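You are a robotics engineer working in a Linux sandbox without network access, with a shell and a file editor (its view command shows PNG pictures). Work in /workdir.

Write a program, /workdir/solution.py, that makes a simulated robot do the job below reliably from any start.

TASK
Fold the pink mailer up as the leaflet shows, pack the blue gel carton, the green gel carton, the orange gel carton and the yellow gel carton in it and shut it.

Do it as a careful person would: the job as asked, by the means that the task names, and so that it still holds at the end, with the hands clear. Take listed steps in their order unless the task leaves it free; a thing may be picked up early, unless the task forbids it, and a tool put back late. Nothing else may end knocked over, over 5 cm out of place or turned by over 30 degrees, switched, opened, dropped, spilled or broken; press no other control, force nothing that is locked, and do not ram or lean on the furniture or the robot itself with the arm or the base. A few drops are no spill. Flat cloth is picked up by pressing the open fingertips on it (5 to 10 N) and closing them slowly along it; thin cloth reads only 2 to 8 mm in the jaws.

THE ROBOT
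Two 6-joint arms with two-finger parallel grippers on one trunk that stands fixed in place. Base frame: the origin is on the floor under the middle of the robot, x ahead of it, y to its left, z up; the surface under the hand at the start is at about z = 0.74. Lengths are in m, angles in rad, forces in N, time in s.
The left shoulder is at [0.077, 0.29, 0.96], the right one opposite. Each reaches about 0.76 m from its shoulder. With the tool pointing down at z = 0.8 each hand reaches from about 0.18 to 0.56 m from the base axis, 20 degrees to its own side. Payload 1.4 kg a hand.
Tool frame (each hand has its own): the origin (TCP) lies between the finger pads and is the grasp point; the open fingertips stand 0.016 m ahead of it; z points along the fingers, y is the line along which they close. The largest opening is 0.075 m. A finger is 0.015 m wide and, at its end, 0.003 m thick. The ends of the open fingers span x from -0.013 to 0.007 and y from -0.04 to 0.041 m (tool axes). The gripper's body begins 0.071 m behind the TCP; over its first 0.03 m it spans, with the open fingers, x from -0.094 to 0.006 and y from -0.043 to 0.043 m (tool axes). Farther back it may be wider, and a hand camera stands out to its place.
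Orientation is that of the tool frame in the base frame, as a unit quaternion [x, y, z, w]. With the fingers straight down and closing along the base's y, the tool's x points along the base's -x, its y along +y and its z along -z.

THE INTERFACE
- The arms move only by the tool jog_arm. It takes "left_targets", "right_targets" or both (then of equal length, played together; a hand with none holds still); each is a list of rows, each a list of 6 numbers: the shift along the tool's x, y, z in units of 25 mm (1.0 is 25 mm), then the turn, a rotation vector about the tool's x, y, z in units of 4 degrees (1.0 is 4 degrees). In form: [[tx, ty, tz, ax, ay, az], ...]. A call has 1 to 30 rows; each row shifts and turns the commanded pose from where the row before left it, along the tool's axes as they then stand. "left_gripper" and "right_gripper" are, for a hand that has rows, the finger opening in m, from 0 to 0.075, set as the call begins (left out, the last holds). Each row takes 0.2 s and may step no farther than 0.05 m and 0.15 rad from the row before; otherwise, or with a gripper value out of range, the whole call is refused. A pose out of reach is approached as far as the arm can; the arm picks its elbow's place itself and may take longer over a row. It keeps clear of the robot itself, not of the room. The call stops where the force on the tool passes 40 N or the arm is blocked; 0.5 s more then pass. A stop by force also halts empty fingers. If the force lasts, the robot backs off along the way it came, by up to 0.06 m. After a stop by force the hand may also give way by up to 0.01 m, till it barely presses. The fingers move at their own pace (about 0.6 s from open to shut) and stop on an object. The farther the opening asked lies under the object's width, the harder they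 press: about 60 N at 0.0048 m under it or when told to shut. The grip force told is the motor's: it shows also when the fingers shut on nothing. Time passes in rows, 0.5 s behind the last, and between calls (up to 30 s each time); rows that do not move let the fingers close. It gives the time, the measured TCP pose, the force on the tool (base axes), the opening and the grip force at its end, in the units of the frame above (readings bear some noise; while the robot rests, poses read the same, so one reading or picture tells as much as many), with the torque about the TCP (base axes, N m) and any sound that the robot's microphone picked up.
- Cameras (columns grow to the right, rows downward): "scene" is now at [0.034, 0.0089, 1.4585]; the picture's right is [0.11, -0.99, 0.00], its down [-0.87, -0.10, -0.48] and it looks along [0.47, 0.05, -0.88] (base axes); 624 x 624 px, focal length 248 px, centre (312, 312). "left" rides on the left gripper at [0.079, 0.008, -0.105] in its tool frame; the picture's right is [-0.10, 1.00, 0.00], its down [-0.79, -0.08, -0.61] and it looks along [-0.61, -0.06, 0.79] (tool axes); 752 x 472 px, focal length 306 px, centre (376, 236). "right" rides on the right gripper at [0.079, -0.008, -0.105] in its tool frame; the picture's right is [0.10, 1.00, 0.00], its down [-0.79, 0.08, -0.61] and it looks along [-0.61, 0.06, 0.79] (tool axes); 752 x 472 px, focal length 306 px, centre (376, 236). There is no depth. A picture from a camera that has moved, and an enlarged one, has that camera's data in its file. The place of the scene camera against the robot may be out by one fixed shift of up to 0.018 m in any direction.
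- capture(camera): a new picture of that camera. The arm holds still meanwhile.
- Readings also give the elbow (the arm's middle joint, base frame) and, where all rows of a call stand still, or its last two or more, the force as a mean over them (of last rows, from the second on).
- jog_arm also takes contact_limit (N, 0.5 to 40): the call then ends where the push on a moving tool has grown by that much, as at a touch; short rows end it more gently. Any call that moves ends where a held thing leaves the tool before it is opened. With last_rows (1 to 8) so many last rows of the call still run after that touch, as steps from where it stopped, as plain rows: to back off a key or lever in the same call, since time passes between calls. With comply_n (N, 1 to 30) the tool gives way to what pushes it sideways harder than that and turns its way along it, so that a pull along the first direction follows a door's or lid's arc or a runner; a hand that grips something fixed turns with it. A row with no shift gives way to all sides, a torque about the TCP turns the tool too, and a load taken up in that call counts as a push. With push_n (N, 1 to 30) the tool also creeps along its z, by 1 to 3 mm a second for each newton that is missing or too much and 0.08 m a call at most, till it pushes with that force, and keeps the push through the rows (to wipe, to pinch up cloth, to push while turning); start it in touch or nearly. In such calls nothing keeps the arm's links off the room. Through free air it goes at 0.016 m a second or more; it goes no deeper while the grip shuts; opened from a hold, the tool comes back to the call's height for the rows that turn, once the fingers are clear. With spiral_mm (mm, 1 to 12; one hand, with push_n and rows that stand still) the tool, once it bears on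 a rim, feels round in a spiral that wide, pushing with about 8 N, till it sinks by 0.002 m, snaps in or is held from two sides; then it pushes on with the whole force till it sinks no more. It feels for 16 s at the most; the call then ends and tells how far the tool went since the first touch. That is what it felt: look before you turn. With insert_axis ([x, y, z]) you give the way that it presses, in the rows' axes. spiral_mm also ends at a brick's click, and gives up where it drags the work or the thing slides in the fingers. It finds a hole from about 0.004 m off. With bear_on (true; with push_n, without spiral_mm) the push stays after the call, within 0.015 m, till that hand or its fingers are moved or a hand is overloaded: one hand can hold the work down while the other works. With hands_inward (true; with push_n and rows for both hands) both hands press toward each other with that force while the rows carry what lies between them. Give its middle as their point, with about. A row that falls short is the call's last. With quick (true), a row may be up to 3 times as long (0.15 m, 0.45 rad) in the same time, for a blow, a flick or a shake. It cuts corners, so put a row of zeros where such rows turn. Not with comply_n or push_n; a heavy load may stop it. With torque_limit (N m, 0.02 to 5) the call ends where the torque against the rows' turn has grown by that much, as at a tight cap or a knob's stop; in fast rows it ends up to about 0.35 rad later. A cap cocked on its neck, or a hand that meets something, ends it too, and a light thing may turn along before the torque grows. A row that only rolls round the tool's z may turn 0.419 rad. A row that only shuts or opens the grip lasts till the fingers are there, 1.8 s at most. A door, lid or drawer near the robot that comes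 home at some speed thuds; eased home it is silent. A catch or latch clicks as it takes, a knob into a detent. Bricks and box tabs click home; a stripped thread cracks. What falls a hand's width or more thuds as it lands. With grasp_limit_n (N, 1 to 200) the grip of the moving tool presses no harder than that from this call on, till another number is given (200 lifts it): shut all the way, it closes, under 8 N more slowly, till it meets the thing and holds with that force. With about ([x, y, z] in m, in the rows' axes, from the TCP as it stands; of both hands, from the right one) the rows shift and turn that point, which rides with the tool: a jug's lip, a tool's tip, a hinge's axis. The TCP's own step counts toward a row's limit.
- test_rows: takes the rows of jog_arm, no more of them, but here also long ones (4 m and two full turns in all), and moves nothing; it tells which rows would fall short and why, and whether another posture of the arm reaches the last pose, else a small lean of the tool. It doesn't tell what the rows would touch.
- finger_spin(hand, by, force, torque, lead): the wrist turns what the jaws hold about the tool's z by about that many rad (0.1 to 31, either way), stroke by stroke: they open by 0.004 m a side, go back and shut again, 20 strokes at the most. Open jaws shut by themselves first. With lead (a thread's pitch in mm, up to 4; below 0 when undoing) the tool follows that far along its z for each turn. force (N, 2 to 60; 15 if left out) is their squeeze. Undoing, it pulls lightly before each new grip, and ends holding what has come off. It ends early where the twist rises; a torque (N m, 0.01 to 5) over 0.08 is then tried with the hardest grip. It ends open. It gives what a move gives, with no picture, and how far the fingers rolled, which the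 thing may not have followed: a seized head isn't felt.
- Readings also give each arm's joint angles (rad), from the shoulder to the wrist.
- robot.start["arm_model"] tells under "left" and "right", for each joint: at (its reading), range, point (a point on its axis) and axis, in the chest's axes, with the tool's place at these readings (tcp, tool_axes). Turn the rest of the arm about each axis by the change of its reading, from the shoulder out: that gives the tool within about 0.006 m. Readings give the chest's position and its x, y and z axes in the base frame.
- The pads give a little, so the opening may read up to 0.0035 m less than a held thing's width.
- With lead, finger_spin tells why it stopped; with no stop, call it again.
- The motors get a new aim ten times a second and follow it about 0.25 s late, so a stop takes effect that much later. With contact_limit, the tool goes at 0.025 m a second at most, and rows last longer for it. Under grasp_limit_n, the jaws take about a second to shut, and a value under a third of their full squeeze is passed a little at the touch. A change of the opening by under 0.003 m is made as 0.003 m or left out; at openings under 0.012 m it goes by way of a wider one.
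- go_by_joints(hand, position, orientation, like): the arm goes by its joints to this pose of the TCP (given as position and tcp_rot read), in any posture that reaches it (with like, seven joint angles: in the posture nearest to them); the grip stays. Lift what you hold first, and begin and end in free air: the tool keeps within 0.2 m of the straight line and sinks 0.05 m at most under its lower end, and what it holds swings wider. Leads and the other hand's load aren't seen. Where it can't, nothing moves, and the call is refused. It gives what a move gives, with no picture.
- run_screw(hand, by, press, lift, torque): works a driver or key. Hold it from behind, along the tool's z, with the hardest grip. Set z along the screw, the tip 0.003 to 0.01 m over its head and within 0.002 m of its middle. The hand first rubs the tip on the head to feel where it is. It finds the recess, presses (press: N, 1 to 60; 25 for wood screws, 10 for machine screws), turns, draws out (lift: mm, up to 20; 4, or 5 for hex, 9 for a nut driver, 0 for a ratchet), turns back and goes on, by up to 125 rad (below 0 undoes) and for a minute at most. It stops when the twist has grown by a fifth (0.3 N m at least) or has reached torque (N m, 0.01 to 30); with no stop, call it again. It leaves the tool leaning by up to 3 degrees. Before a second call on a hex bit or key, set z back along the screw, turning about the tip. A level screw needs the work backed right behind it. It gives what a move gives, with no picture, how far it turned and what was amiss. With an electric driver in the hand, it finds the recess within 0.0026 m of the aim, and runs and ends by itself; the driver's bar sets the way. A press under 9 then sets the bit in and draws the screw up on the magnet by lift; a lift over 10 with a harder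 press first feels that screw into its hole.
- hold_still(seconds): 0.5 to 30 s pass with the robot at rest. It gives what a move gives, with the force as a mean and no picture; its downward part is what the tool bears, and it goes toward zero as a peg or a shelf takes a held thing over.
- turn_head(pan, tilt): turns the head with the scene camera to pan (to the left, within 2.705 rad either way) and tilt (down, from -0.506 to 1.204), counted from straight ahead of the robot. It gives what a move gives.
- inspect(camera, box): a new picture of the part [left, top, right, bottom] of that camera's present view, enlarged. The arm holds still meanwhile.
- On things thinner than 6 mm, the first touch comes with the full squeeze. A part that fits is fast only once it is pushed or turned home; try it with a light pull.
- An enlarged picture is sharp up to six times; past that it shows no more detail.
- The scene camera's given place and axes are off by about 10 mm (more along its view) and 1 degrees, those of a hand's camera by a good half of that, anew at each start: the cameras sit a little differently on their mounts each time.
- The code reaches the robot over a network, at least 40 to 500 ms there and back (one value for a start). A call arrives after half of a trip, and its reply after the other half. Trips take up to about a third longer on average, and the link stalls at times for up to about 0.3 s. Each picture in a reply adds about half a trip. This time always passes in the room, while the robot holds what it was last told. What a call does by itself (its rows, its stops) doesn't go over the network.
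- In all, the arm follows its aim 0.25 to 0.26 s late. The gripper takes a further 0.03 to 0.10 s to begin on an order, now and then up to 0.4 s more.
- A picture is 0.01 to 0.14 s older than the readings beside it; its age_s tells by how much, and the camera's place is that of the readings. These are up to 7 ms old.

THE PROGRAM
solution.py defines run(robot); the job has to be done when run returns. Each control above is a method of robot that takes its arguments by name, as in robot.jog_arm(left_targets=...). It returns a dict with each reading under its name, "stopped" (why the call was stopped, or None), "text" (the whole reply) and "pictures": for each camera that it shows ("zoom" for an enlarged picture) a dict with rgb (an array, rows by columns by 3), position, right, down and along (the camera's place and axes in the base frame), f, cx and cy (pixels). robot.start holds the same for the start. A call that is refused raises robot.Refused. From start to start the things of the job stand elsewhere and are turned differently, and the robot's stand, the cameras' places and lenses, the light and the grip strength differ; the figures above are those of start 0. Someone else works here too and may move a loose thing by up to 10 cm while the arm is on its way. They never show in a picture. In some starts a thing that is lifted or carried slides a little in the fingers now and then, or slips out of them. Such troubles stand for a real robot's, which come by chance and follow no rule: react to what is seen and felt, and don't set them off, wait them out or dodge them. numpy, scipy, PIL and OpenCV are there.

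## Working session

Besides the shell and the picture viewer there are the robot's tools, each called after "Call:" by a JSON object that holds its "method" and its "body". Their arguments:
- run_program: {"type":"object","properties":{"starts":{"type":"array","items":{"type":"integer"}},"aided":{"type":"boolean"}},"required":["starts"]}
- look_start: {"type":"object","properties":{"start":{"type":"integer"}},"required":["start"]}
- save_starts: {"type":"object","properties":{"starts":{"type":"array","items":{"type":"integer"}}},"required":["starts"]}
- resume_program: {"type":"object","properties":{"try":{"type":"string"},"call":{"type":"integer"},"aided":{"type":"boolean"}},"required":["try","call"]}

Start 0 reads:
t: 0.0
left_position: [0.305, 0.1381, 0.98]
left_tcp_rot: [0.002, 1.0, 0.001, 0.004]
left_wrist_force: [-0.4, 0.5, -0.5]
left_ft_torque: [0.01, -0.03, -0.02]
left_finger_gap: 0.075
left_finger_force: 0.1
left_joint angles: [0.513, 0.22, 0.0, 1.58, 1.337, 1.576, 0.51]
left_elbow: [0.1279, 0.2619, 1.2181]
right_position: [0.3546, -0.1745, 0.9528]
right_tcp_rot: [-0.001, 1.0, 0.005, 0.003]
right_wrist_force: [0.6, 2.0, -0.2]
right_ft_torque: [0.04, 0.02, 0.02]
right_finger_gap: 0.075
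right_finger_force: 0.1
right_joint angles: [0.351, 0.337, 0.0, 1.536, 1.26, 1.562, 0.349]
right_elbow: [0.161, -0.263, 1.209]
chest position: [-0.0001, 0.0001, 0.96]
chest axes: [[1.0, 0.0, 0.0], [0.0, 1.0, 0.0], [0.0, 0.0, 1.0]]
head pan, tilt: [0.11, 1.075]
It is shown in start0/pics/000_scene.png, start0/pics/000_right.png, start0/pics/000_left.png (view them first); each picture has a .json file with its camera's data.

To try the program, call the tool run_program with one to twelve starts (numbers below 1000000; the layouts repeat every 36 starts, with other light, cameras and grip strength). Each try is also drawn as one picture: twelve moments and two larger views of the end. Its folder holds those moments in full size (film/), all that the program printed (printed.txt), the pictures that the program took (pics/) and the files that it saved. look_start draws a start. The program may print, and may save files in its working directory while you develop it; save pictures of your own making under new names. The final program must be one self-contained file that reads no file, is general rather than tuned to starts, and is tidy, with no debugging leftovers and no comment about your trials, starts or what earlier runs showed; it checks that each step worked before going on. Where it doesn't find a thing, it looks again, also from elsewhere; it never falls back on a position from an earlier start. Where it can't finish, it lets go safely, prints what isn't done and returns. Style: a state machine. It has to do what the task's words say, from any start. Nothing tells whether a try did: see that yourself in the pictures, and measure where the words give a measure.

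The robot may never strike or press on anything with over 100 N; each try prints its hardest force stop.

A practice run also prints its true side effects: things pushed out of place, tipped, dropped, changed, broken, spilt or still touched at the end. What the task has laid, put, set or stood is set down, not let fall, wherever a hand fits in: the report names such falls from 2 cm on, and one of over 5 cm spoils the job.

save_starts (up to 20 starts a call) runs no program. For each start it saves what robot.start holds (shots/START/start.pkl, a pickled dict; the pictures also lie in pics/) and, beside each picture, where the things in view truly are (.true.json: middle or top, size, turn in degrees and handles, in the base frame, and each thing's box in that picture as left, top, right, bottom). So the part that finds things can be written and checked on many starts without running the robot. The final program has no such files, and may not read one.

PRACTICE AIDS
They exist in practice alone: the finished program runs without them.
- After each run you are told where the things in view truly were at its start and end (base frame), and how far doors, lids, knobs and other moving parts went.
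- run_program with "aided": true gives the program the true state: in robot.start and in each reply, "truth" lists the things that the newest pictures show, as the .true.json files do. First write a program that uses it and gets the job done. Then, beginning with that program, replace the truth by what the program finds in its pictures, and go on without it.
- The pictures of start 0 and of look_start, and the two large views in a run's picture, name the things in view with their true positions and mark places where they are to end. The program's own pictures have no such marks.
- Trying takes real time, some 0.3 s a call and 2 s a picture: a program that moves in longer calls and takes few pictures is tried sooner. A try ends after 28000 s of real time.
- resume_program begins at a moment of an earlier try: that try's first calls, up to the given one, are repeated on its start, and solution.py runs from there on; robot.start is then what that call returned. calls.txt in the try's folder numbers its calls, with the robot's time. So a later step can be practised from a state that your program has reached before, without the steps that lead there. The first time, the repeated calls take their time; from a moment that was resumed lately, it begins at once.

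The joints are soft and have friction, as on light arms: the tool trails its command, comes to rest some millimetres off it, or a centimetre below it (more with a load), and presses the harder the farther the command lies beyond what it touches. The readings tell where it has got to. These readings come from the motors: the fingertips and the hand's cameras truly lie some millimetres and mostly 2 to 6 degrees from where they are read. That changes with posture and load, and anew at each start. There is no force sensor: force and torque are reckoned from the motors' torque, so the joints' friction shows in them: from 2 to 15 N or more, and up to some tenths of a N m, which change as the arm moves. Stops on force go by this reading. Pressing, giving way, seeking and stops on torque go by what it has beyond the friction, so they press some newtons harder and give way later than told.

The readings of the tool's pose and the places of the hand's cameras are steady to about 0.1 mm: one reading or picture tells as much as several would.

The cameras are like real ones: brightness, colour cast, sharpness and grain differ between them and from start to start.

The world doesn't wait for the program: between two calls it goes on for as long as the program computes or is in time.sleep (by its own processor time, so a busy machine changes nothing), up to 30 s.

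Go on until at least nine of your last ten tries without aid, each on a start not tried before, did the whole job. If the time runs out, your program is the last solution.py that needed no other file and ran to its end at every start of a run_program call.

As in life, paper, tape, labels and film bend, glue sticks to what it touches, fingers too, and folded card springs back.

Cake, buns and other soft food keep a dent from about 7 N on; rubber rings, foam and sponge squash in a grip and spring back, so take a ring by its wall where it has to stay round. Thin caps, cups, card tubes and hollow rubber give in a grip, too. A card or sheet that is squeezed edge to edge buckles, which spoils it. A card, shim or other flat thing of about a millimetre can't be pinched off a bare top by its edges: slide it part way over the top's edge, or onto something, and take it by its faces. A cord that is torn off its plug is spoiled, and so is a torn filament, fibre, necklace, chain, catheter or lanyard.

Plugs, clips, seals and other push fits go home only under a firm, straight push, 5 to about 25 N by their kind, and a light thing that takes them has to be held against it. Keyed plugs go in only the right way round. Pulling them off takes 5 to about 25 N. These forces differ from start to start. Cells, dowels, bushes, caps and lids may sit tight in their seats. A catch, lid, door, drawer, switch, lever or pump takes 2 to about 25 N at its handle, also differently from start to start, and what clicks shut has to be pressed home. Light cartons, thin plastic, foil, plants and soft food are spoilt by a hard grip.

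```bash
cd /workdir; ls -laR . | head -50; nproc; free -g; python3 -c "import sys, numpy, scipy, cv2; print(sys.version, numpy.__version__, scipy.__version__, cv2.__version__)"
```

```text
.:
total 16
drwxr-xr-x  4 agent agent 4096 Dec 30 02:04 .
drwxr-xr-x 22 root  root  4096 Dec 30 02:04 ..
drwxr-xr-x  2 agent agent 4096 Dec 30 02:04 pics
drwxr-xr-x  3 agent agent 4096 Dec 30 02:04 start0

./pics:
total 8
drwxr-xr-x 2 agent agent 4096 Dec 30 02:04 .
drwxr-xr-x 4 agent agent 4096 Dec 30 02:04 ..

./start0:
total 12
drwxr-xr-x 3 agent agent 4096 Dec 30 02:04 .
drwxr-xr-x 4 agent agent 4096 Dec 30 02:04 ..
drwxr-xr-x 2 agent agent 4096 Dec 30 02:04 pics

./start0/pics:
total 1488
drwxr-xr-x 2 agent agent   4096 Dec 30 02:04 .
drwxr-xr-x 3 agent agent   4096 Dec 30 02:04 ..
-rw-r--r-- 1 agent agent    197 Jan  1  1970 000_left.json
-rw-r--r-- 1 agent agent 532110 Jan  1  1970 000_left.png
-rw-r--r-- 1 agent agent    195 Jan  1  1970 000_right.json
-rw-r--r-- 1 agent agent 464509 Jan  1  1970 000_right.png
-rw-r--r-- 1 agent agent    196 Jan  1  1970 000_scene.json
-rw-r--r-- 1 agent agent 503607 Jan  1  1970 000_scene.png
2
               total        used        free      shared  buff/cache   available
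Mem:               3           0           3           0           0           3
Swap:              0           0           0
3.13.15 (main, Aug  5 2026, 12:25:43) [GCC 15.3.0] 2.3.5 1.16.1 4.12.0
```

View /workdir/start0/pics/000_scene.png

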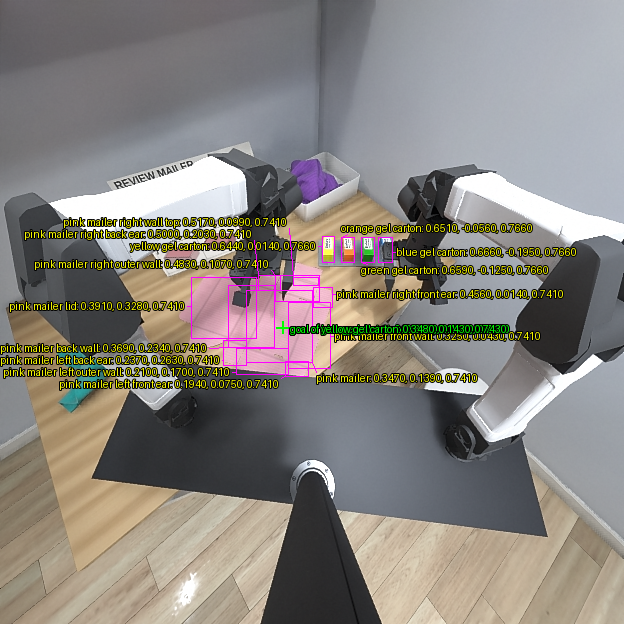

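View /workdir/start0/pics/000_right.png

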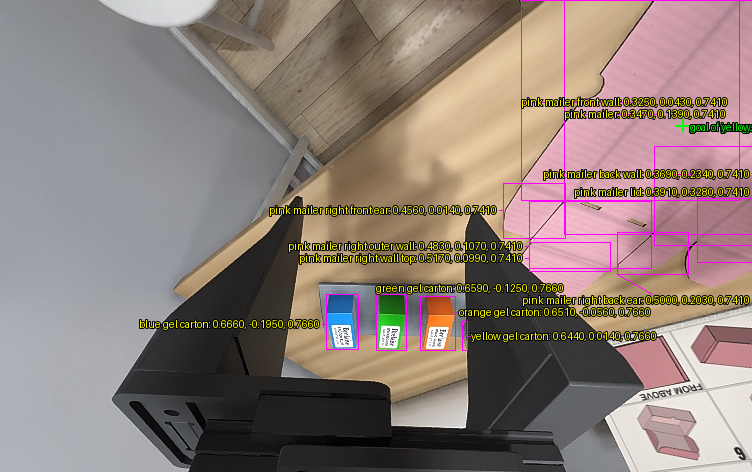

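View /workdir/start0/pics/000_left.png

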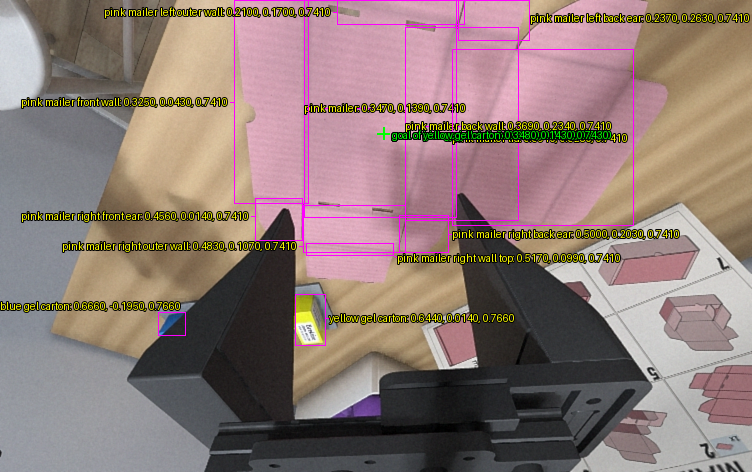

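Call:
{"method": "save_starts", "body": {"starts": [0,1,2,3,4,5,6,7,8,9,10,11,12,13,14,15,16,17]}}

```text
shots/0: start.pkl, pics/000_scene.true.json, pics/000_right.true.json, pics/000_left.true.json
shots/1: start.pkl, pics/000_scene.true.json, pics/000_right.true.json, pics/000_left.true.json
shots/2: start.pkl, pics/000_scene.true.json, pics/000_right.true.json, pics/000_left.true.json
shots/3: start.pkl, pics/000_scene.true.json, pics/000_right.true.json, pics/000_left.true.json
shots/4: start.pkl, pics/000_scene.true.json, pics/000_right.true.json, pics/000_left.true.json
shots/5: start.pkl, pics/000_scene.true.json, pics/000_right.true.json, pics/000_left.true.json
shots/6: start.pkl, pics/000_scene.true.json, pics/000_right.true.json, pics/000_left.true.json
shots/7: start.pkl, pics/000_scene.true.json, pics/000_right.true.json, pics/000_left.true.json
shots/8: start.pkl, pics/000_scene.true.json, pics/000_right.true.json, pics/000_left.true.json
shots/9: start.pkl, pics/000_scene.true.json, pics/000_right.true.json, pics/000_left.true.json
shots/10: start.pkl, pics/000_scene.true.json, pics/000_right.true.json, pics/000_left.true.json
shots/11: start.pkl, pics/000_scene.true.json, pics/000_right.true.json, pics/000_left.true.json
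shots/12: start.pkl, pics/000_scene.true.json, pics/000_right.true.json, pics/000_left.true.json
shots/13: start.pkl, pics/000_scene.true.json, pics/000_right.true.json, pics/000_left.true.json
shots/14: start.pkl, pics/000_scene.true.json, pics/000_right.true.json, pics/000_left.true.json
shots/15: start.pkl, pics/000_scene.true.json, pics/000_right.true.json, pics/000_left.true.json
shots/16: start.pkl, pics/000_scene.true.json, pics/000_right.true.json, pics/000_left.true.json
shots/17: start.pkl, pics/000_scene.true.json, pics/000_right.true.json, pics/000_left.true.json
```

```bash
cd /workdir; cat start0/pics/*.json; ls -R shots | head -40
```

```text
{"position": [0.2249, 0.1455, 1.0846], "right": [0.1029, 0.9947, 0.0041], "down": [0.7806, -0.0833, 0.6195], "along": [0.6166, -0.0605, -0.785], "f": 306.0, "cx": 376.0, "cy": 236.0, "age_s": 0.11}{"position": [0.2755, -0.1844, 1.0561], "right": [-0.0978, 0.9951, 0.0113], "down": [0.783, 0.07, 0.618], "along": [0.6142, 0.0693, -0.7861], "f": 306.0, "cx": 376.0, "cy": 236.0, "age_s": 0.111}{"position": [0.034, 0.0089, 1.4585], "right": [0.1101, -0.9939, 0.0], "down": [-0.8746, -0.0969, -0.4751], "along": [0.4723, 0.0523, -0.8799], "f": 247.7, "cx": 312.0, "cy": 312.0, "age_s": 0.14}shots:
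0
1
10
11
12
13
14
15
16
17
2
3
4
5
6
7
8
9

shots/0:
pics
start.pkl

shots/0/pics:
000_left.json
000_left.png
000_left.true.json
000_right.json
000_right.png
000_right.true.json
000_scene.json
000_scene.png
000_scene.true.json

shots/1:
pics
start.pkl

shots/1/pics:
```

```bash
cd /workdir; cat shots/0/pics/000_scene.true.json; echo; python3 -c "
import pickle
d=pickle.load(open('shots/0/start.pkl','rb'))
for k,v in d.items():
    if k=='pictures':
        for c,p in v.items(): print(c,{kk:(vv.shape if hasattr(vv,'shape') and kk=='rgb' else vv) for kk,vv in p.items()})
    else: print(k,':',v)
"
```

```text
{"time_s": 0.0, "things": [{"name": "pink mailer", "centre": [0.347, 0.139, 0.741], "size": [0.216, 0.133, 0.003], "yaw": -13.0, "tilt": 0, "foot_top_z": [0.74, 0.743], "box": [246, 290, 312, 362]}, {"name": "blue gel carton", "centre": [0.666, -0.195, 0.766], "size": [0.085, 0.036, 0.036], "yaw": 9.0, "tilt": 0, "foot_top_z": [0.748, 0.784], "box": [378, 237, 392, 262]}, {"name": "pink mailer inside", "top": [0.348, 0.143, 0.743], "size": [0.172, 0.106], "yaw": -13.0}, {"name": "green gel carton", "centre": [0.659, -0.125, 0.766], "size": [0.085, 0.036, 0.036], "yaw": 4.0, "tilt": 0, "foot_top_z": [0.748, 0.784], "box": [361, 237, 374, 262]}, {"name": "orange gel carton", "centre": [0.651, -0.056, 0.766], "size": [0.085, 0.036, 0.036], "yaw": 7.0, "tilt": 0, "foot_top_z": [0.748, 0.784], "box": [341, 237, 354, 262]}, {"name": "yellow gel carton", "centre": [0.644, 0.014, 0.766], "size": [0.085, 0.036, 0.036], "yaw": 3.0, "tilt": 0, "foot_top_z": [0.748, 0.784], "box": [322, 236, 334, 262]}, {"name": "pink mailer front wall", "centre": [0.325, 0.043, 0.741], "moves": "turns", "axis": [-0.97, 0.22, 0.0], "pivot": [0.332, 0.074, 0.741], "now": 0.0, "shut_open": [90.0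, 0.0], "box": [288, 302, 330, 368]}, {"name": "pink mailer left outer wall", "centre": [0.21, 0.17, 0.741], "moves": "turns", "axis": [0.22, 0.97, 0.0], "pivot": [0.241, 0.163, 0.741], "now": 0.0, "shut_open": [90.0, 0.0], "box": [236, 348, 288, 374]}, {"name": "pink mailer back wall", "centre": [0.369, 0.234, 0.741], "moves": "turns", "axis": [0.97, -0.22, 0.0], "pivot": [0.362, 0.203, 0.741], "now": -0.0, "shut_open": [90.0, 0.0], "box": [228, 285, 274, 347]}, {"name": "pink mailer left front ear", "centre": [0.194, 0.075, 0.741], "handles": [[0.171, 0.084, 0.741]], "moves": "turns", "axis": [0.22, 0.97, 0.0], "pivot": [0.222, 0.066, 0.741], "now": -0.0, "shut_open": [90.0, 0.0], "box": [285, 361, 308, 376]}, {"name": "pink mailer left back ear", "centre": [0.237, 0.263, 0.741], "handles": [[0.212, 0.265, 0.741]], "moves": "turns", "axis": [0.22, 0.97, 0.0], "pivot": [0.267, 0.258, 0.741], "now": 0.0, "shut_open": [90.0, 0.0], "box": [223, 340, 246, 365]}, {"name": "pink mailer right outer wall", "centre": [0.483, 0.107, 0.741], "moves": "turns", "axis": [-0.22, -0.97, 0.0], "pivot": [0.452, 0.114, 0.741], "now": 0.0, "shut_open": [90.0, 0.0], "box": [275, 275, 319, 301]}, {"name": "pink mailer right front ear", "centre": [0.456, 0.014, 0.741], "handles": [[0.481, 0.012, 0.741]], "moves": "turns", "axis": [-0.22, -0.97, 0.0], "pivot": [0.427, 0.019, 0.741], "now": -0.0, "shut_open": [90.0, 0.0], "box": [313, 287, 332, 307]}, {"name": "pink mailer right back ear", "centre": [0.5, 0.203, 0.741], "handles": [[0.523, 0.193, 0.741]], "moves": "turns", "axis": [-0.22, -0.97, 0.0], "pivot": [0.471, 0.211, 0.741], "now": 0.0, "shut_open": [90.0, 0.0], "box": [258, 275, 280, 290]}, {"name": "pink mailer lid", "centre": [0.391, 0.328, 0.741], "moves": "turns", "axis": [0.97, -0.22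, 0.0], "pivot": [0.376, 0.265, 0.741], "now": 0.0, "shut_open": [90.0, 0.0], "box": [191, 277, 256, 338]}, {"name": "pink mailer right wall top", "centre": [0.517, 0.099, 0.741], "moves": "turns", "axis": [-0.22, -0.97, 0.0], "pivot": [0.514, 0.1, 0.741], "now": 0.0, "shut_open": [90.0, 0.0], "box": [293, 277, 318, 285]}]}
stopped : None
text : t: 0.0
left_position: [0.305, 0.1381, 0.98]
left_tcp_rot: [0.002, 1.0, 0.001, 0.004]
left_wrist_force: [-0.4, 0.5, -0.5]
left_ft_torque: [0.01, -0.03, -0.02]
left_finger_gap: 0.075
left_finger_force: 0.1
left_joint angles: [0.513, 0.22, 0.0, 1.58, 1.337, 1.576, 0.51]
left_elbow: [0.1279, 0.2619, 1.2181]
right_position: [0.3546, -0.1745, 0.9528]
right_tcp_rot: [-0.001, 1.0, 0.005, 0.003]
right_wrist_force: [0.6, 2.0, -0.2]
right_ft_torque: [0.04, 0.02, 0.02]
right_finger_gap: 0.075
right_finger_force: 0.1
right_joint angles: [0.351, 0.337, 0.0, 1.536, 1.26, 1.562, 0.349]
right_elbow: [0.161, -0.263, 1.209]
chest position: [-0.0001, 0.0001, 0.96]
chest axes: [[1.0, 0.0, 0.0], [0.0, 1.0, 0.0], [0.0, 0.0, 1.0]]
head pan, tilt: [0.11, 1.075]
t : 0.0
left_position : [0.305, 0.1381, 0.98]
left_tcp_rot : [0.002, 1.0, 0.001, 0.004]
left_wrist_force : [-0.4, 0.5, -0.5]
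left_ft_torque : [0.01, -0.03, -0.02]
left_finger_gap : 0.075
left_finger_force : 0.1
left_joint angles : [0.513, 0.22, 0.0, 1.58, 1.337, 1.576, 0.51]
left_elbow : [0.1279, 0.2619, 1.2181]
right_position : [0.3546, -0.1745, 0.9528]
right_tcp_rot : [-0.001, 1.0, 0.005, 0.003]
right_wrist_force : [0.6, 2.0, -0.2]
right_ft_torque : [0.04, 0.02, 0.02]
right_finger_gap : 0.075
right_finger_force : 0.1
right_joint angles : [0.351, 0.337, 0.0, 1.536, 1.26, 1.562, 0.349]
right_elbow : [0.161, -0.263, 1.209]
chest position : [-0.0001, 0.0001, 0.96]
chest axes : [[1.0, 0.0, 0.0], [0.0, 1.0, 0.0], [0.0, 0.0, 1.0]]
head pan, tilt : [0.11, 1.075]
scene {'position': array([0.034 , 0.0089, 1.4585]), 'right': array([ 0.1101, -0.9939,  0.    ]), 'down': array([-0.8746, -0.0969, -0.4751]), 'along': array([ 0.4723,  0.0523, -0.8799]), 'f': 247.7, 'cx': 312.0, 'cy': 312.0, 'age_s': 0.14, 'rgb': (624, 624, 3)}
right {'position': array([ 0.2755, -0.1844,  1.0561]), 'right': array([-0.0978,  0.9951,  0.0113]), 'down': array([0.783, 0.07 , 0.618]), 'along': array([ 0.6142,  0.0693, -0.7861]), 'f': 306.0, 'cx': 376.0, 'cy': 236.0, 'age_s': 0.111, 'rgb': (472, 752, 3)}
left {'position': array([0.2249, 0.1455, 1.0846]), 'right': array([0.1029, 0.9947, 0.0041]), 'down': array([ 0.7806, -0.0833,  0.6195]), 'along': array([ 0.6166, -0.0605, -0.785 ]), 'f': 306.0, 'cx': 376.0, 'cy': 236.0, 'age_s': 0.11, 'rgb': (472, 752, 3)}
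arm_model : {'left': {'at': [0.51365, 0.21956, 0.0, 1.57917, 1.33622, 1.57638, 0.50946], 'range': [[-2.58309, 3.01942], [-1.53589, 2.05949], [0.0, 0.0], [0.03491, 3.05433], [-1.53589, 1.53589], [0.03491, 3.10669], [-2.05949, 2.05949]], 'point': [[0.06, 0.3, -0.0409], [0.0774, 0.2902, 0.0], [0.0774, 0.2902, 0.0], [0.1275, 0.2619, 0.2577], [0.3472, 0.138, 0.2607], [0.382, 0.1183, 0.187], [0.3479, 0.1378, 0.1514]], 'axis': [[0.0, 0.0, -1.0], [0.4914, 0.871, 0.0], [0.0, 0.0, 0.0], [0.4914, 0.871, 0.0], [0.4914, 0.871, 0.0], [0.8709, -0.4914, 0.0066], [-0.0086, -0.0017, 1.0]], 'slides': [False, False, False, False, False, False, False], 'tcp': [0.305, 0.1382, 0.0201], 'tool_axes': [[-1.0, 0.0043, -0.0086], [0.0042, 1.0, 0.0017], [0.0086, 0.0017, -1.0]]}, 'right': {'at': [0.35099, 0.33755, 0.0, 1.53641, 1.25943, 1.56277, 0.34941], 'range': [[-2.58309, 3.01942], [-1.53589, 2.05949], [0.0, 0.0], [0.03491, 3.05433], [-1.53589, 1.53589], [0.03491, 3.10669], [-2.05949, 2.05949]], 'point': [[0.06, -0.3, -0.0409], [0.0788, -0.2931, 0.0], [0.0788, -0.2931, 0.0], [0.1609, -0.2631, 0.2491], [0.3973, -0.1765, 0.2333], [0.4349, -0.1627, 0.1596], [0.398, -0.176, 0.124]], 'axis': [[0.0, 0.0, 1.0], [-0.3438, 0.9391, 0.0], [0.0, 0.0, 0.0], [-0.3438, 0.9391, 0.0], [-0.3438, 0.9391, 0.0], [-0.939, -0.3438, -0.0084], [0.0051, 0.0103, -0.9999]], 'slides': [False, False, False, False, False, False, False], 'tcp': [0.3547, -0.1747, -0.0072], 'tool_axes': [[-1.0, -0.0015, -0.0051], [-0.0016, 0.9999, 0.0103], [0.0051, 0.0103, -0.9999]]}}
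```

```bash
cd /workdir; python3 -c "
from PIL import Image
ims=[Image.open(f'shots/{i}/pics/000_scene.png') for i in range(18)]
for k in range(2):
    W=Image.new('RGB',(624*3,624*3))
    for i,im in enumerate(ims[9*k:9*k+9]): W.paste(im,(624*(i%3),624*(i//3)))
    W.save(f'pics/m_scene{k}.png')
"
```

```text
(no output)
```

View /workdir/pics/m_scene0.png

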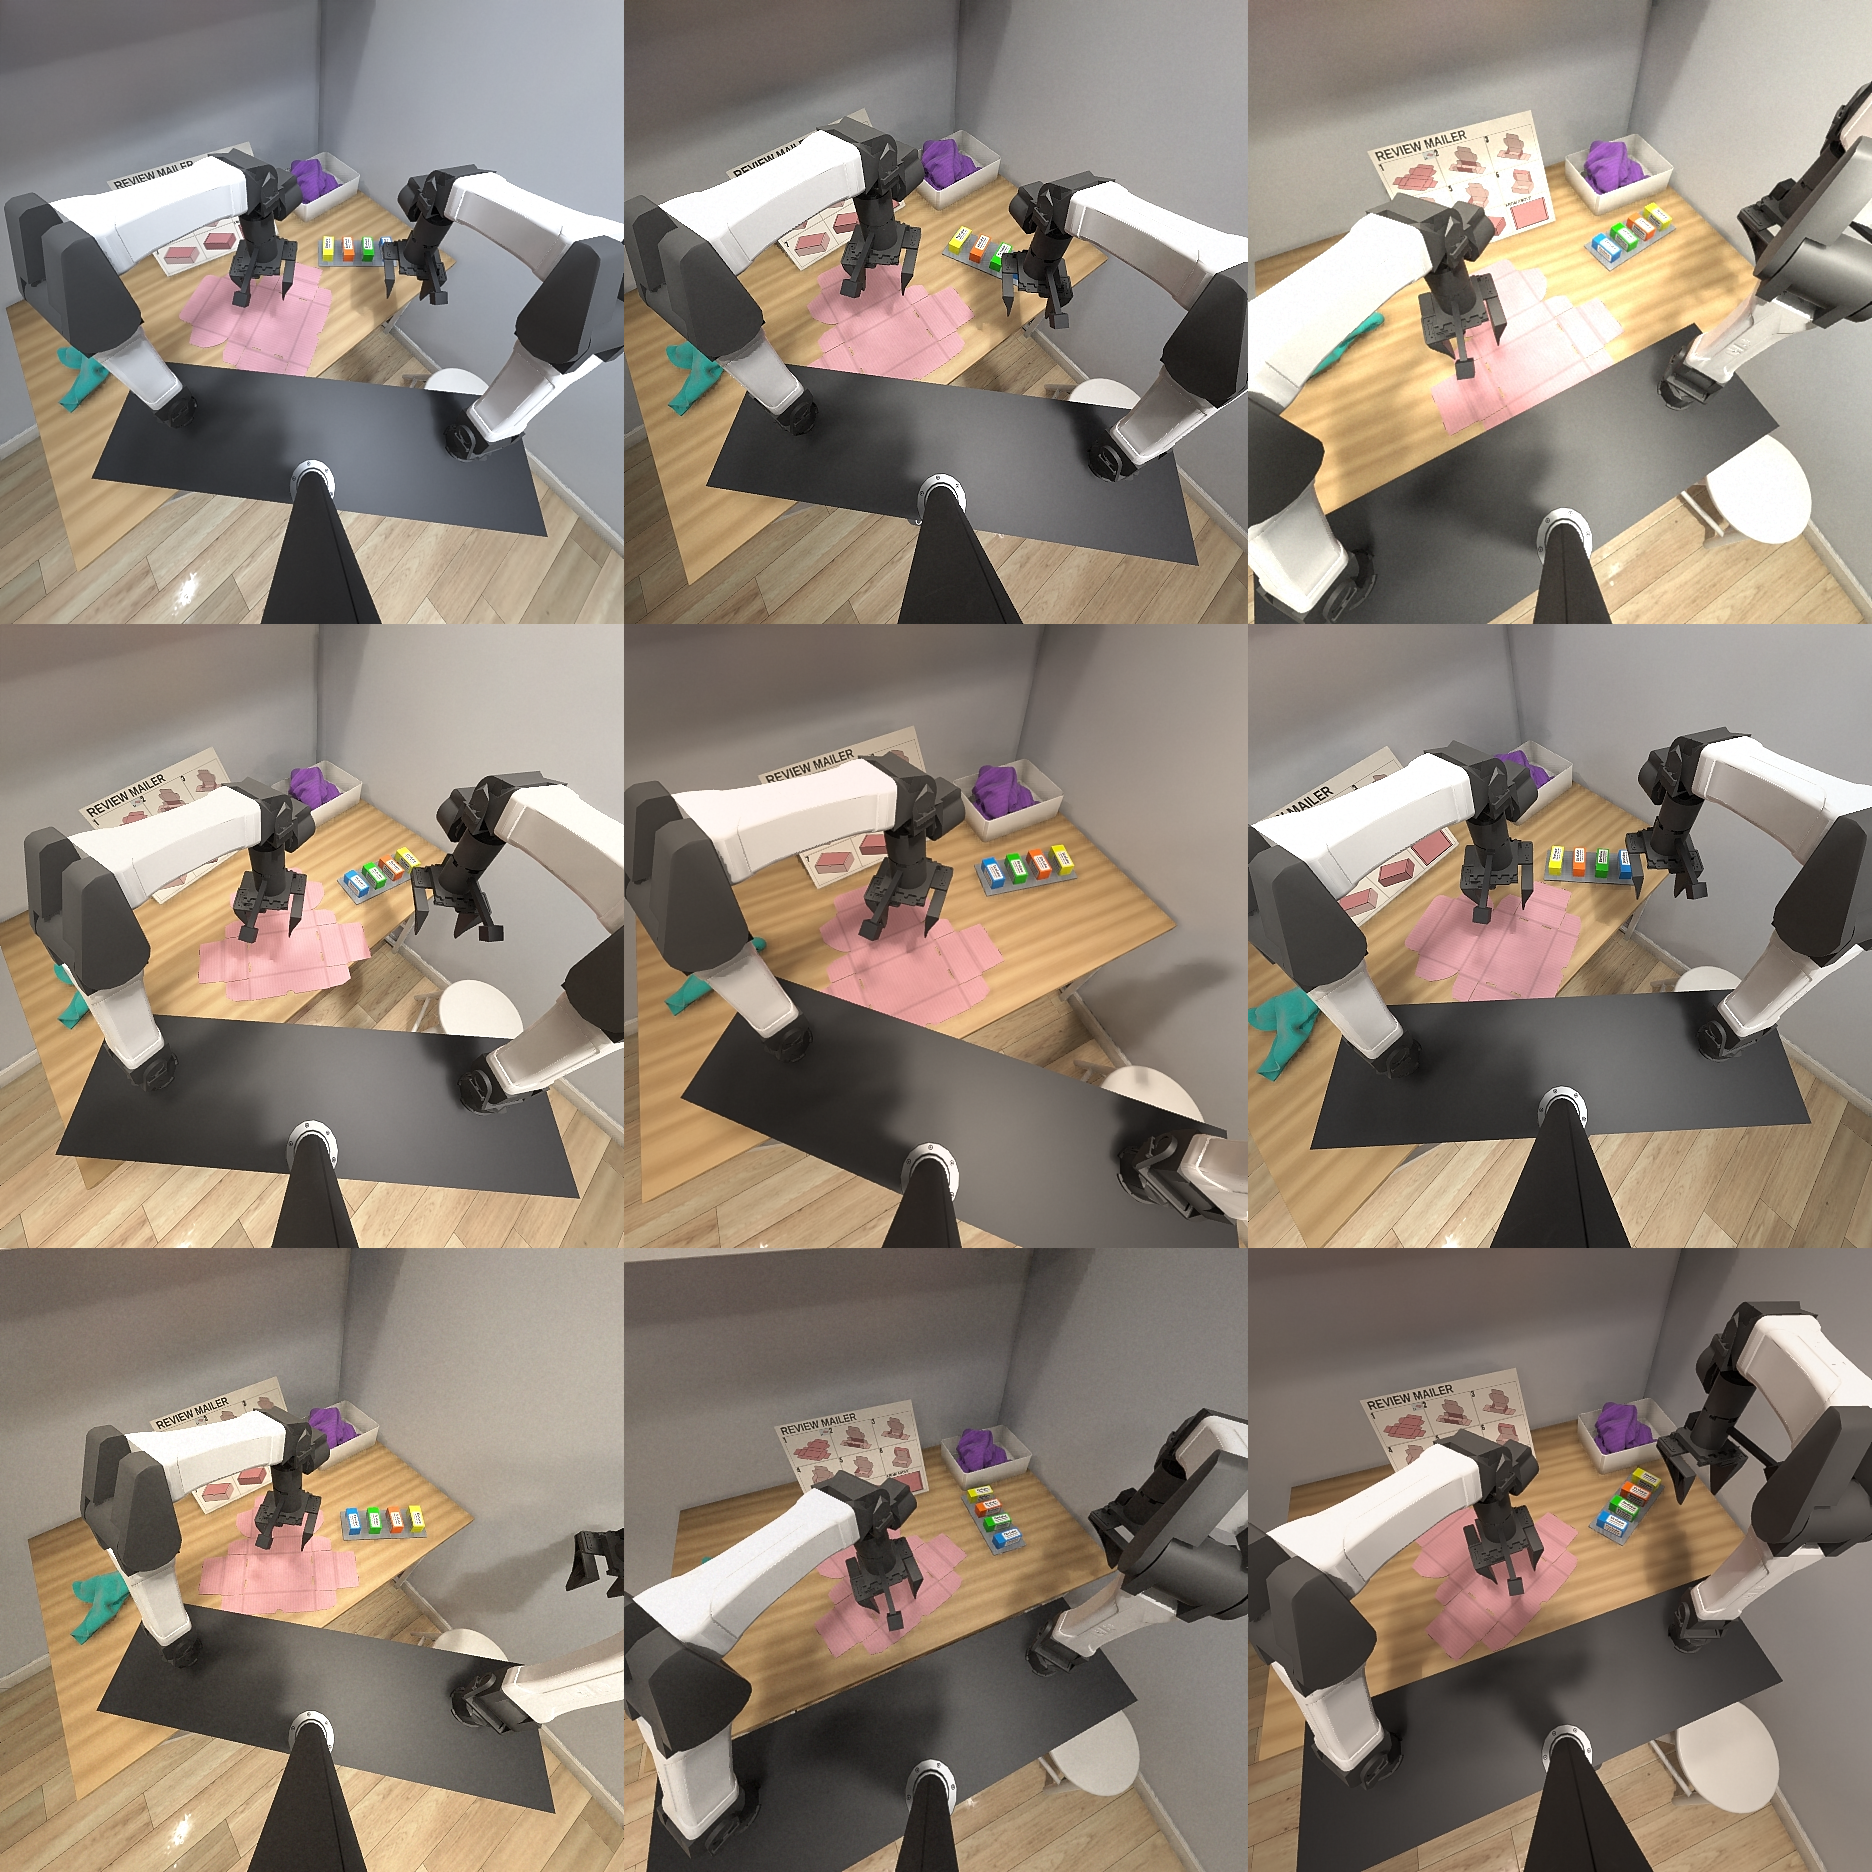

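Call:
{"method": "save_starts", "body": {"starts": [18,19,20,21,22,23,24,25,26,27,28,29,30,31,32,33,34,35]}}

```text
shots/18: start.pkl, pics/000_scene.true.json, pics/000_right.true.json, pics/000_left.true.json
shots/19: start.pkl, pics/000_scene.true.json, pics/000_right.true.json, pics/000_left.true.json
shots/20: start.pkl, pics/000_scene.true.json, pics/000_right.true.json, pics/000_left.true.json
shots/21: start.pkl, pics/000_scene.true.json, pics/000_right.true.json, pics/000_left.true.json
shots/22: start.pkl, pics/000_scene.true.json, pics/000_right.true.json, pics/000_left.true.json
shots/23: start.pkl, pics/000_scene.true.json, pics/000_right.true.json, pics/000_left.true.json
shots/24: start.pkl, pics/000_scene.true.json, pics/000_right.true.json, pics/000_left.true.json
shots/25: start.pkl, pics/000_scene.true.json, pics/000_right.true.json, pics/000_left.true.json
shots/26: start.pkl, pics/000_scene.true.json, pics/000_right.true.json, pics/000_left.true.json
shots/27: start.pkl, pics/000_scene.true.json, pics/000_right.true.json, pics/000_left.true.json
shots/28: start.pkl, pics/000_scene.true.json, pics/000_right.true.json, pics/000_left.true.json
shots/29: start.pkl, pics/000_scene.true.json, pics/000_right.true.json, pics/000_left.true.json
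shots/30: start.pkl, pics/000_scene.true.json, pics/000_right.true.json, pics/000_left.true.json
shots/31: start.pkl, pics/000_scene.true.json, pics/000_right.true.json, pics/000_left.true.json
shots/32: start.pkl, pics/000_scene.true.json, pics/000_right.true.json, pics/000_left.true.json
shots/33: start.pkl, pics/000_scene.true.json, pics/000_right.true.json, pics/000_left.true.json
shots/34: start.pkl, pics/000_scene.true.json, pics/000_right.true.json, pics/000_left.true.json
shots/35: start.pkl, pics/000_scene.true.json, pics/000_right.true.json, pics/000_left.true.json
```

```bash
cd /workdir; cat > tab.py <<'E'
import json,pickle,numpy as np
for i in range(36):
    T={}
    for c in ['scene','left','right']:
        try:
            for t in json.load(open(f'shots/{i}/pics/000_{c}.true.json'))['things']: T[t['name']]=t
        except Exception as e: pass
    d=pickle.load(open(f'shots/{i}/start.pkl','rb'))
    m=T['pink mailer']
    c=np.array(m['centre'])
    bw=T.get('pink mailer back wall'); fw=T.get('pink mailer front wall')
    if bw: v=np.array(bw['centre'])-c
    else: v=c-np.array(fw['centre'])
    s=f"{i:2d} M {c[0]:.3f} {c[1]:.3f} {c[2]:.3f} sz{m['size']} back@{np.degrees(np.arctan2(v[1],v[0])):.0f} "
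    for n in ['blue','green','orange','yellow']:
        t=T.get(n+' gel carton')
        if t: s+=f"{n[0]}({t['centre'][0]:.2f},{t['centre'][1]:.2f},{t['yaw']:.0f}) "
    s+=f"{t['size'] if t else ''} L{np.round(d['left_position'],2)} R{np.round(d['right_position'],2)} {d['chest position'][2]}"
    print(s)
E
python3 tab.py
```

```text
 0 M 0.347 0.139 0.741 sz[0.216, 0.133, 0.003] back@77 b(0.67,-0.20,9) g(0.66,-0.12,4) o(0.65,-0.06,7) y(0.64,0.01,3) [0.085, 0.036, 0.036] L[0.3  0.14 0.98] R[ 0.35 -0.17  0.95] 0.96
 1 M 0.286 0.177 0.741 sz[0.216, 0.133, 0.003] back@41 b(0.57,-0.17,-18) g(0.60,-0.11,-23) o(0.62,-0.04,-20) y(0.65,0.02,-24) [0.085, 0.036, 0.036] L[0.3  0.15 1.01] R[ 0.31 -0.13  0.95] 0.9599
 2 M 0.293 -0.092 0.741 sz[0.216, 0.133, 0.003] back@5 b(0.49,-0.43,-168) g(0.51,-0.49,-173) o(0.52,-0.56,-170) y(0.53,-0.63,-174) [0.085, 0.036, 0.036] L[ 0.28 -0.    0.95] R[ 0.16 -0.54  1.01] 0.96
 3 M 0.390 0.106 0.741 sz[0.216, 0.133, 0.003] back@13 b(0.64,-0.10,-144) g(0.67,-0.16,-149) o(0.71,-0.21,-146) y(0.75,-0.27,-150) [0.085, 0.036, 0.036] L[0.32 0.1  0.97] R[ 0.33 -0.22  0.99] 0.9599
 4 M 0.283 0.175 0.741 sz[0.216, 0.133, 0.003] back@45 b(0.66,0.06,-145) g(0.69,-0.00,-150) o(0.73,-0.06,-147) y(0.77,-0.12,-151) [0.085, 0.036, 0.036] L[0.29 0.16 0.98] R[ 0.28 -0.44  1.01] 0.9601
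 5 M 0.312 0.097 0.741 sz[0.216, 0.133, 0.003] back@67 b(0.58,-0.22,-4) g(0.59,-0.15,-9) o(0.60,-0.08,-6) y(0.61,-0.01,-10) [0.085, 0.036, 0.036] L[0.32 0.1  0.98] R[ 0.34 -0.21  0.97] 0.9599
 6 M 0.337 0.169 0.741 sz[0.216, 0.133, 0.003] back@13 b(0.55,-0.03,-164) g(0.57,-0.10,-169) o(0.58,-0.17,-166) y(0.60,-0.24,-170) [0.085, 0.036, 0.036] L[0.31 0.11 0.95] R[ 0.32 -0.53  0.95] 0.9599
 7 M 0.402 -0.069 0.741 sz[0.216, 0.133, 0.003] back@18 b(0.42,-0.45,-90) g(0.49,-0.46,-95) o(0.56,-0.46,-92) y(0.63,-0.47,-96) [0.085, 0.036, 0.036] L[ 0.27 -0.05  0.96] R[ 0.16 -0.54  0.99] 0.9601
 8 M 0.376 0.012 0.741 sz[0.216, 0.133, 0.003] back@31 b(0.43,-0.32,-142) g(0.47,-0.38,-148) o(0.51,-0.44,-145) y(0.54,-0.49,-149) [0.085, 0.036, 0.036] L[ 0.27 -0.01  0.95] R[ 0.27 -0.4   1.03] 0.9599
 9 M 0.357 0.334 0.741 sz[0.216, 0.133, 0.003] back@79 b(0.68,0.10,144) g(0.63,0.04,139) o(0.59,-0.01,142) y(0.55,-0.07,138) [0.085, 0.036, 0.036] L[0.36 0.35 0.95] R[ 0.38 -0.44  0.94] 0.9599
10 M 0.283 0.174 0.741 sz[0.216, 0.133, 0.003] back@72 b(0.73,0.07,146) g(0.68,0.02,141) o(0.64,-0.04,144) y(0.60,-0.09,140) [0.085, 0.036, 0.036] L[0.35 0.18 0.95] R[ 0.35 -0.48  0.95] 0.9599
11 M 0.316 0.192 0.741 sz[0.216, 0.133, 0.003] back@62 b(0.57,-0.18,-10) g(0.58,-0.11,-15) o(0.60,-0.04,-12) y(0.62,0.02,-16) [0.085, 0.036, 0.036] L[0.28 0.18 1.02] R[ 0.27 -0.45  0.97] 0.9599
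12 M 0.347 0.083 0.741 sz[0.216, 0.133, 0.003] back@31 b(0.57,-0.14,-30) g(0.61,-0.08,-35) o(0.65,-0.03,-32) y(0.69,0.03,-36) [0.085, 0.036, 0.036] L[0.35 0.18 0.95] R[ 0.35 -0.17  0.95] 0.9601
13 M 0.304 0.177 0.741 sz[0.216, 0.133, 0.003] back@64 b(0.61,-0.24,9) g(0.61,-0.17,4) o(0.60,-0.10,7) y(0.59,-0.03,3) [0.085, 0.036, 0.036] L[0.32 0.11 0.99] R[ 0.3  -0.14  0.97] 0.96
14 M 0.267 0.203 0.741 sz[0.216, 0.133, 0.003] back@80 b(0.51,-0.04,-54) g(0.57,-0.01,-59) o(0.63,0.03,-56) y(0.69,0.07,-60) [0.085, 0.036, 0.036] L[0.29 0.17 0.98] R[ 0.32 -0.08  0.95] 0.96
15 M 0.351 0.223 0.741 sz[0.216, 0.133, 0.003] back@17 b(0.56,0.03,-136) g(0.60,-0.02,-141) o(0.65,-0.07,-138) y(0.70,-0.13,-142) [0.085, 0.036, 0.036] L[0.32 0.23 0.95] R[ 0.28 -0.43  0.97] 0.9601
16 M 0.290 0.008 0.741 sz[0.216, 0.133, 0.003] back@1 b(0.25,-0.42,-84) g(0.32,-0.41,-89) o(0.39,-0.41,-86) y(0.46,-0.41,-90) [0.085, 0.036, 0.036] L[0.27 0.   0.95] R[ 0.16 -0.54  1.02] 0.96
17 M 0.324 0.141 0.741 sz[0.216, 0.133, 0.003] back@13 b(0.70,0.04,172) g(0.69,-0.03,167) o(0.67,-0.10,170) y(0.66,-0.17,166) [0.085, 0.036, 0.036] L[0.29 0.16 1.02] R[ 0.36 -0.16  0.96] 0.96
18 M 0.342 0.192 0.741 sz[0.216, 0.133, 0.003] back@50 b(0.71,-0.14,12) g(0.70,-0.07,7) o(0.69,-0.01,10) y(0.68,0.07,6) [0.085, 0.036, 0.036] L[0.36 0.17 0.95] R[ 0.32 -0.11  0.95] 0.9601
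19 M 0.305 0.147 0.741 sz[0.216, 0.133, 0.003] back@55 b(0.72,-0.01,45) g(0.67,0.04,40) o(0.62,0.09,43) y(0.58,0.14,39) [0.085, 0.036, 0.036] L[0.33 0.22 0.98] R[ 0.36 -0.47  0.95] 0.9601
20 M 0.332 0.195 0.741 sz[0.216, 0.133, 0.003] back@45 b(0.74,0.06,126) g(0.68,0.03,121) o(0.62,-0.01,124) y(0.56,-0.05,120) [0.085, 0.036, 0.036] L[0.34 0.26 0.99] R[ 0.29 -0.43  0.97] 0.9602
21 M 0.365 0.185 0.741 sz[0.216, 0.133, 0.003] back@21 b(0.49,-0.11,-62) g(0.56,-0.08,-67) o(0.62,-0.05,-64) y(0.69,-0.02,-68) [0.085, 0.036, 0.036] L[0.28 0.18 1.01] R[ 0.32 -0.11  0.95] 0.9601
22 M 0.347 0.098 0.741 sz[0.216, 0.133, 0.003] back@21 b(0.67,0.00,-148) g(0.71,-0.06,-153) o(0.74,-0.12,-150) y(0.77,-0.18,-154) [0.085, 0.036, 0.036] L[0.31 0.11 0.95] R[ 0.32 -0.53  0.95] 0.96
23 M 0.314 0.207 0.741 sz[0.216, 0.133, 0.003] back@53 b(0.58,0.04,-164) g(0.60,-0.03,-169) o(0.61,-0.10,-166) y(0.63,-0.17,-170) [0.085, 0.036, 0.036] L[0.32 0.22 0.95] R[ 0.28 -0.44  1.01] 0.9599
24 M 0.327 0.205 0.741 sz[0.216, 0.133, 0.003] back@78 b(0.69,0.07,154) g(0.65,0.01,149) o(0.62,-0.05,152) y(0.58,-0.11,148) [0.085, 0.036, 0.036] L[0.38 0.23 0.95] R[ 0.26 -0.09  1.02] 0.9601
25 M 0.364 0.073 0.741 sz[0.216, 0.133, 0.003] back@17 b(0.75,0.04,143) g(0.70,-0.01,138) o(0.66,-0.07,141) y(0.61,-0.12,137) [0.085, 0.036, 0.036] L[0.31 0.12 0.95] R[ 0.3  -0.15  1.02] 0.9601
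26 M 0.355 0.173 0.741 sz[0.216, 0.133, 0.003] back@64 b(0.50,-0.14,-48) g(0.55,-0.09,-53) o(0.61,-0.05,-50) y(0.66,-0.00,-54) [0.085, 0.036, 0.036] L[0.3  0.14 0.99] R[ 0.34 -0.5   0.95] 0.9599
27 M 0.347 0.211 0.741 sz[0.216, 0.133, 0.003] back@6 b(0.49,-0.02,-66) g(0.56,0.01,-71) o(0.63,0.03,-68) y(0.69,0.06,-72) [0.085, 0.036, 0.036] L[0.32 0.23 1.  ] R[ 0.27 -0.07  1.  ] 0.96
28 M 0.330 0.154 0.741 sz[0.216, 0.133, 0.003] back@19 b(0.56,-0.11,-134) g(0.61,-0.16,-139) o(0.65,-0.21,-136) y(0.70,-0.26,-140) [0.085, 0.036, 0.036] L[0.31 0.12 0.98] R[ 0.31 -0.55  0.95] 0.96
29 M 0.281 0.217 0.741 sz[0.216, 0.133, 0.003] back@72 b(0.68,-0.11,78) g(0.61,-0.10,73) o(0.55,-0.08,76) y(0.48,-0.06,72) [0.085, 0.036, 0.036] L[0.35 0.18 0.95] R[ 0.28 -0.44  0.99] 0.9599
30 M 0.259 0.226 0.741 sz[0.216, 0.133, 0.003] back@45 b(0.62,-0.08,94) g(0.55,-0.09,89) o(0.48,-0.09,92) y(0.41,-0.09,88) [0.085, 0.036, 0.036] L[0.28 0.18 1.  ] R[ 0.31 -0.13  0.99] 0.9602
31 M 0.378 0.004 0.741 sz[0.216, 0.133, 0.003] back@11 b(0.53,-0.51,33) g(0.49,-0.45,28) o(0.46,-0.39,31) y(0.42,-0.33,27) [0.085, 0.036, 0.036] L[ 0.27 -0.02  0.96] R[ 0.16 -0.54  1.01] 0.96
32 M 0.306 0.103 0.741 sz[0.216, 0.133, 0.003] back@32 b(0.55,-0.08,-47) g(0.61,-0.04,-52) o(0.66,0.01,-49) y(0.71,0.05,-53) [0.085, 0.036, 0.036] L[0.36 0.17 0.95] R[ 0.32 -0.11  0.95] 0.9599
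33 M 0.334 0.172 0.741 sz[0.216, 0.133, 0.003] back@16 b(0.65,0.02,135) g(0.59,-0.03,130) o(0.54,-0.07,133) y(0.49,-0.12,129) [0.085, 0.036, 0.036] L[0.28 0.18 1.01] R[ 0.31 -0.12  0.98] 0.96
34 M 0.366 0.163 0.741 sz[0.216, 0.133, 0.003] back@74 b(0.68,0.01,146) g(0.64,-0.04,141) o(0.60,-0.10,144) y(0.55,-0.16,140) [0.085, 0.036, 0.036] L[0.31 0.12 0.95] R[ 0.32 -0.1   0.95] 0.96
35 M 0.298 0.206 0.741 sz[0.216, 0.133, 0.003] back@37 b(0.60,-0.01,-163) g(0.61,-0.08,-168) o(0.63,-0.15,-165) y(0.65,-0.22,-169) [0.085, 0.036, 0.036] L[0.35 0.19 0.95] R[ 0.34 -0.51  0.95] 0.96
```

```bash
cd /workdir; cat > solution.py <<'E'
import numpy as np
from scipy.spatial.transform import Rotation as Rot
def rows_to(p0,R0,p1,R1,n):
    rows=[];R=R0;p=p0
    rv=(R0.inv()*R1).as_rotvec()
    for i in range(n):
        d=R.inv().apply((p1-p0)/n)
        rows.append(list(d/0.025)+list(np.degrees(rv/n)/4))
        R=R*Rot.from_rotvec(rv/n)
    return rows
def run(robot):
    s=robot.start
    down=Rot.from_quat([0,1,0,0])
    L=rows_to(np.array(s['left_position']),Rot.from_quat(s['left_tcp_rot']),np.array([0.2,0.55,1.0]),Rot.from_euler('z',60,degrees=True)*down,20)
    R=rows_to(np.array(s['right_position']),Rot.from_quat(s['right_tcp_rot']),np.array([0.16,-0.54,1.0]),Rot.from_quat(s['right_tcp_rot']),20)
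    r=robot.jog_arm(left_targets=L,right_targets=R)
    print(r['text']); print(r.keys()); print(r['pictures'].keys())
    r=robot.capture(camera='scene')
    print(r['text']); print(r.keys())
    r=robot.inspect(camera='scene',box=[110,100,320,250])
    print(r['text']); print({k:(v.shape if k=='rgb' else v) for k,v in r['pictures']['zoom'].items()})
    r=robot.inspect(camera='scene',box=[120,130,220,210])
    r=robot.inspect(camera='scene',box=[200,110,310,200])
    r=robot.inspect(camera='scene',box=[140,170,310,250])
    r=robot.inspect(camera='scene',box=[160,230,400,450])
    for t in r.get('truth',[]): print(t)
E
```

```text
(no output)
```

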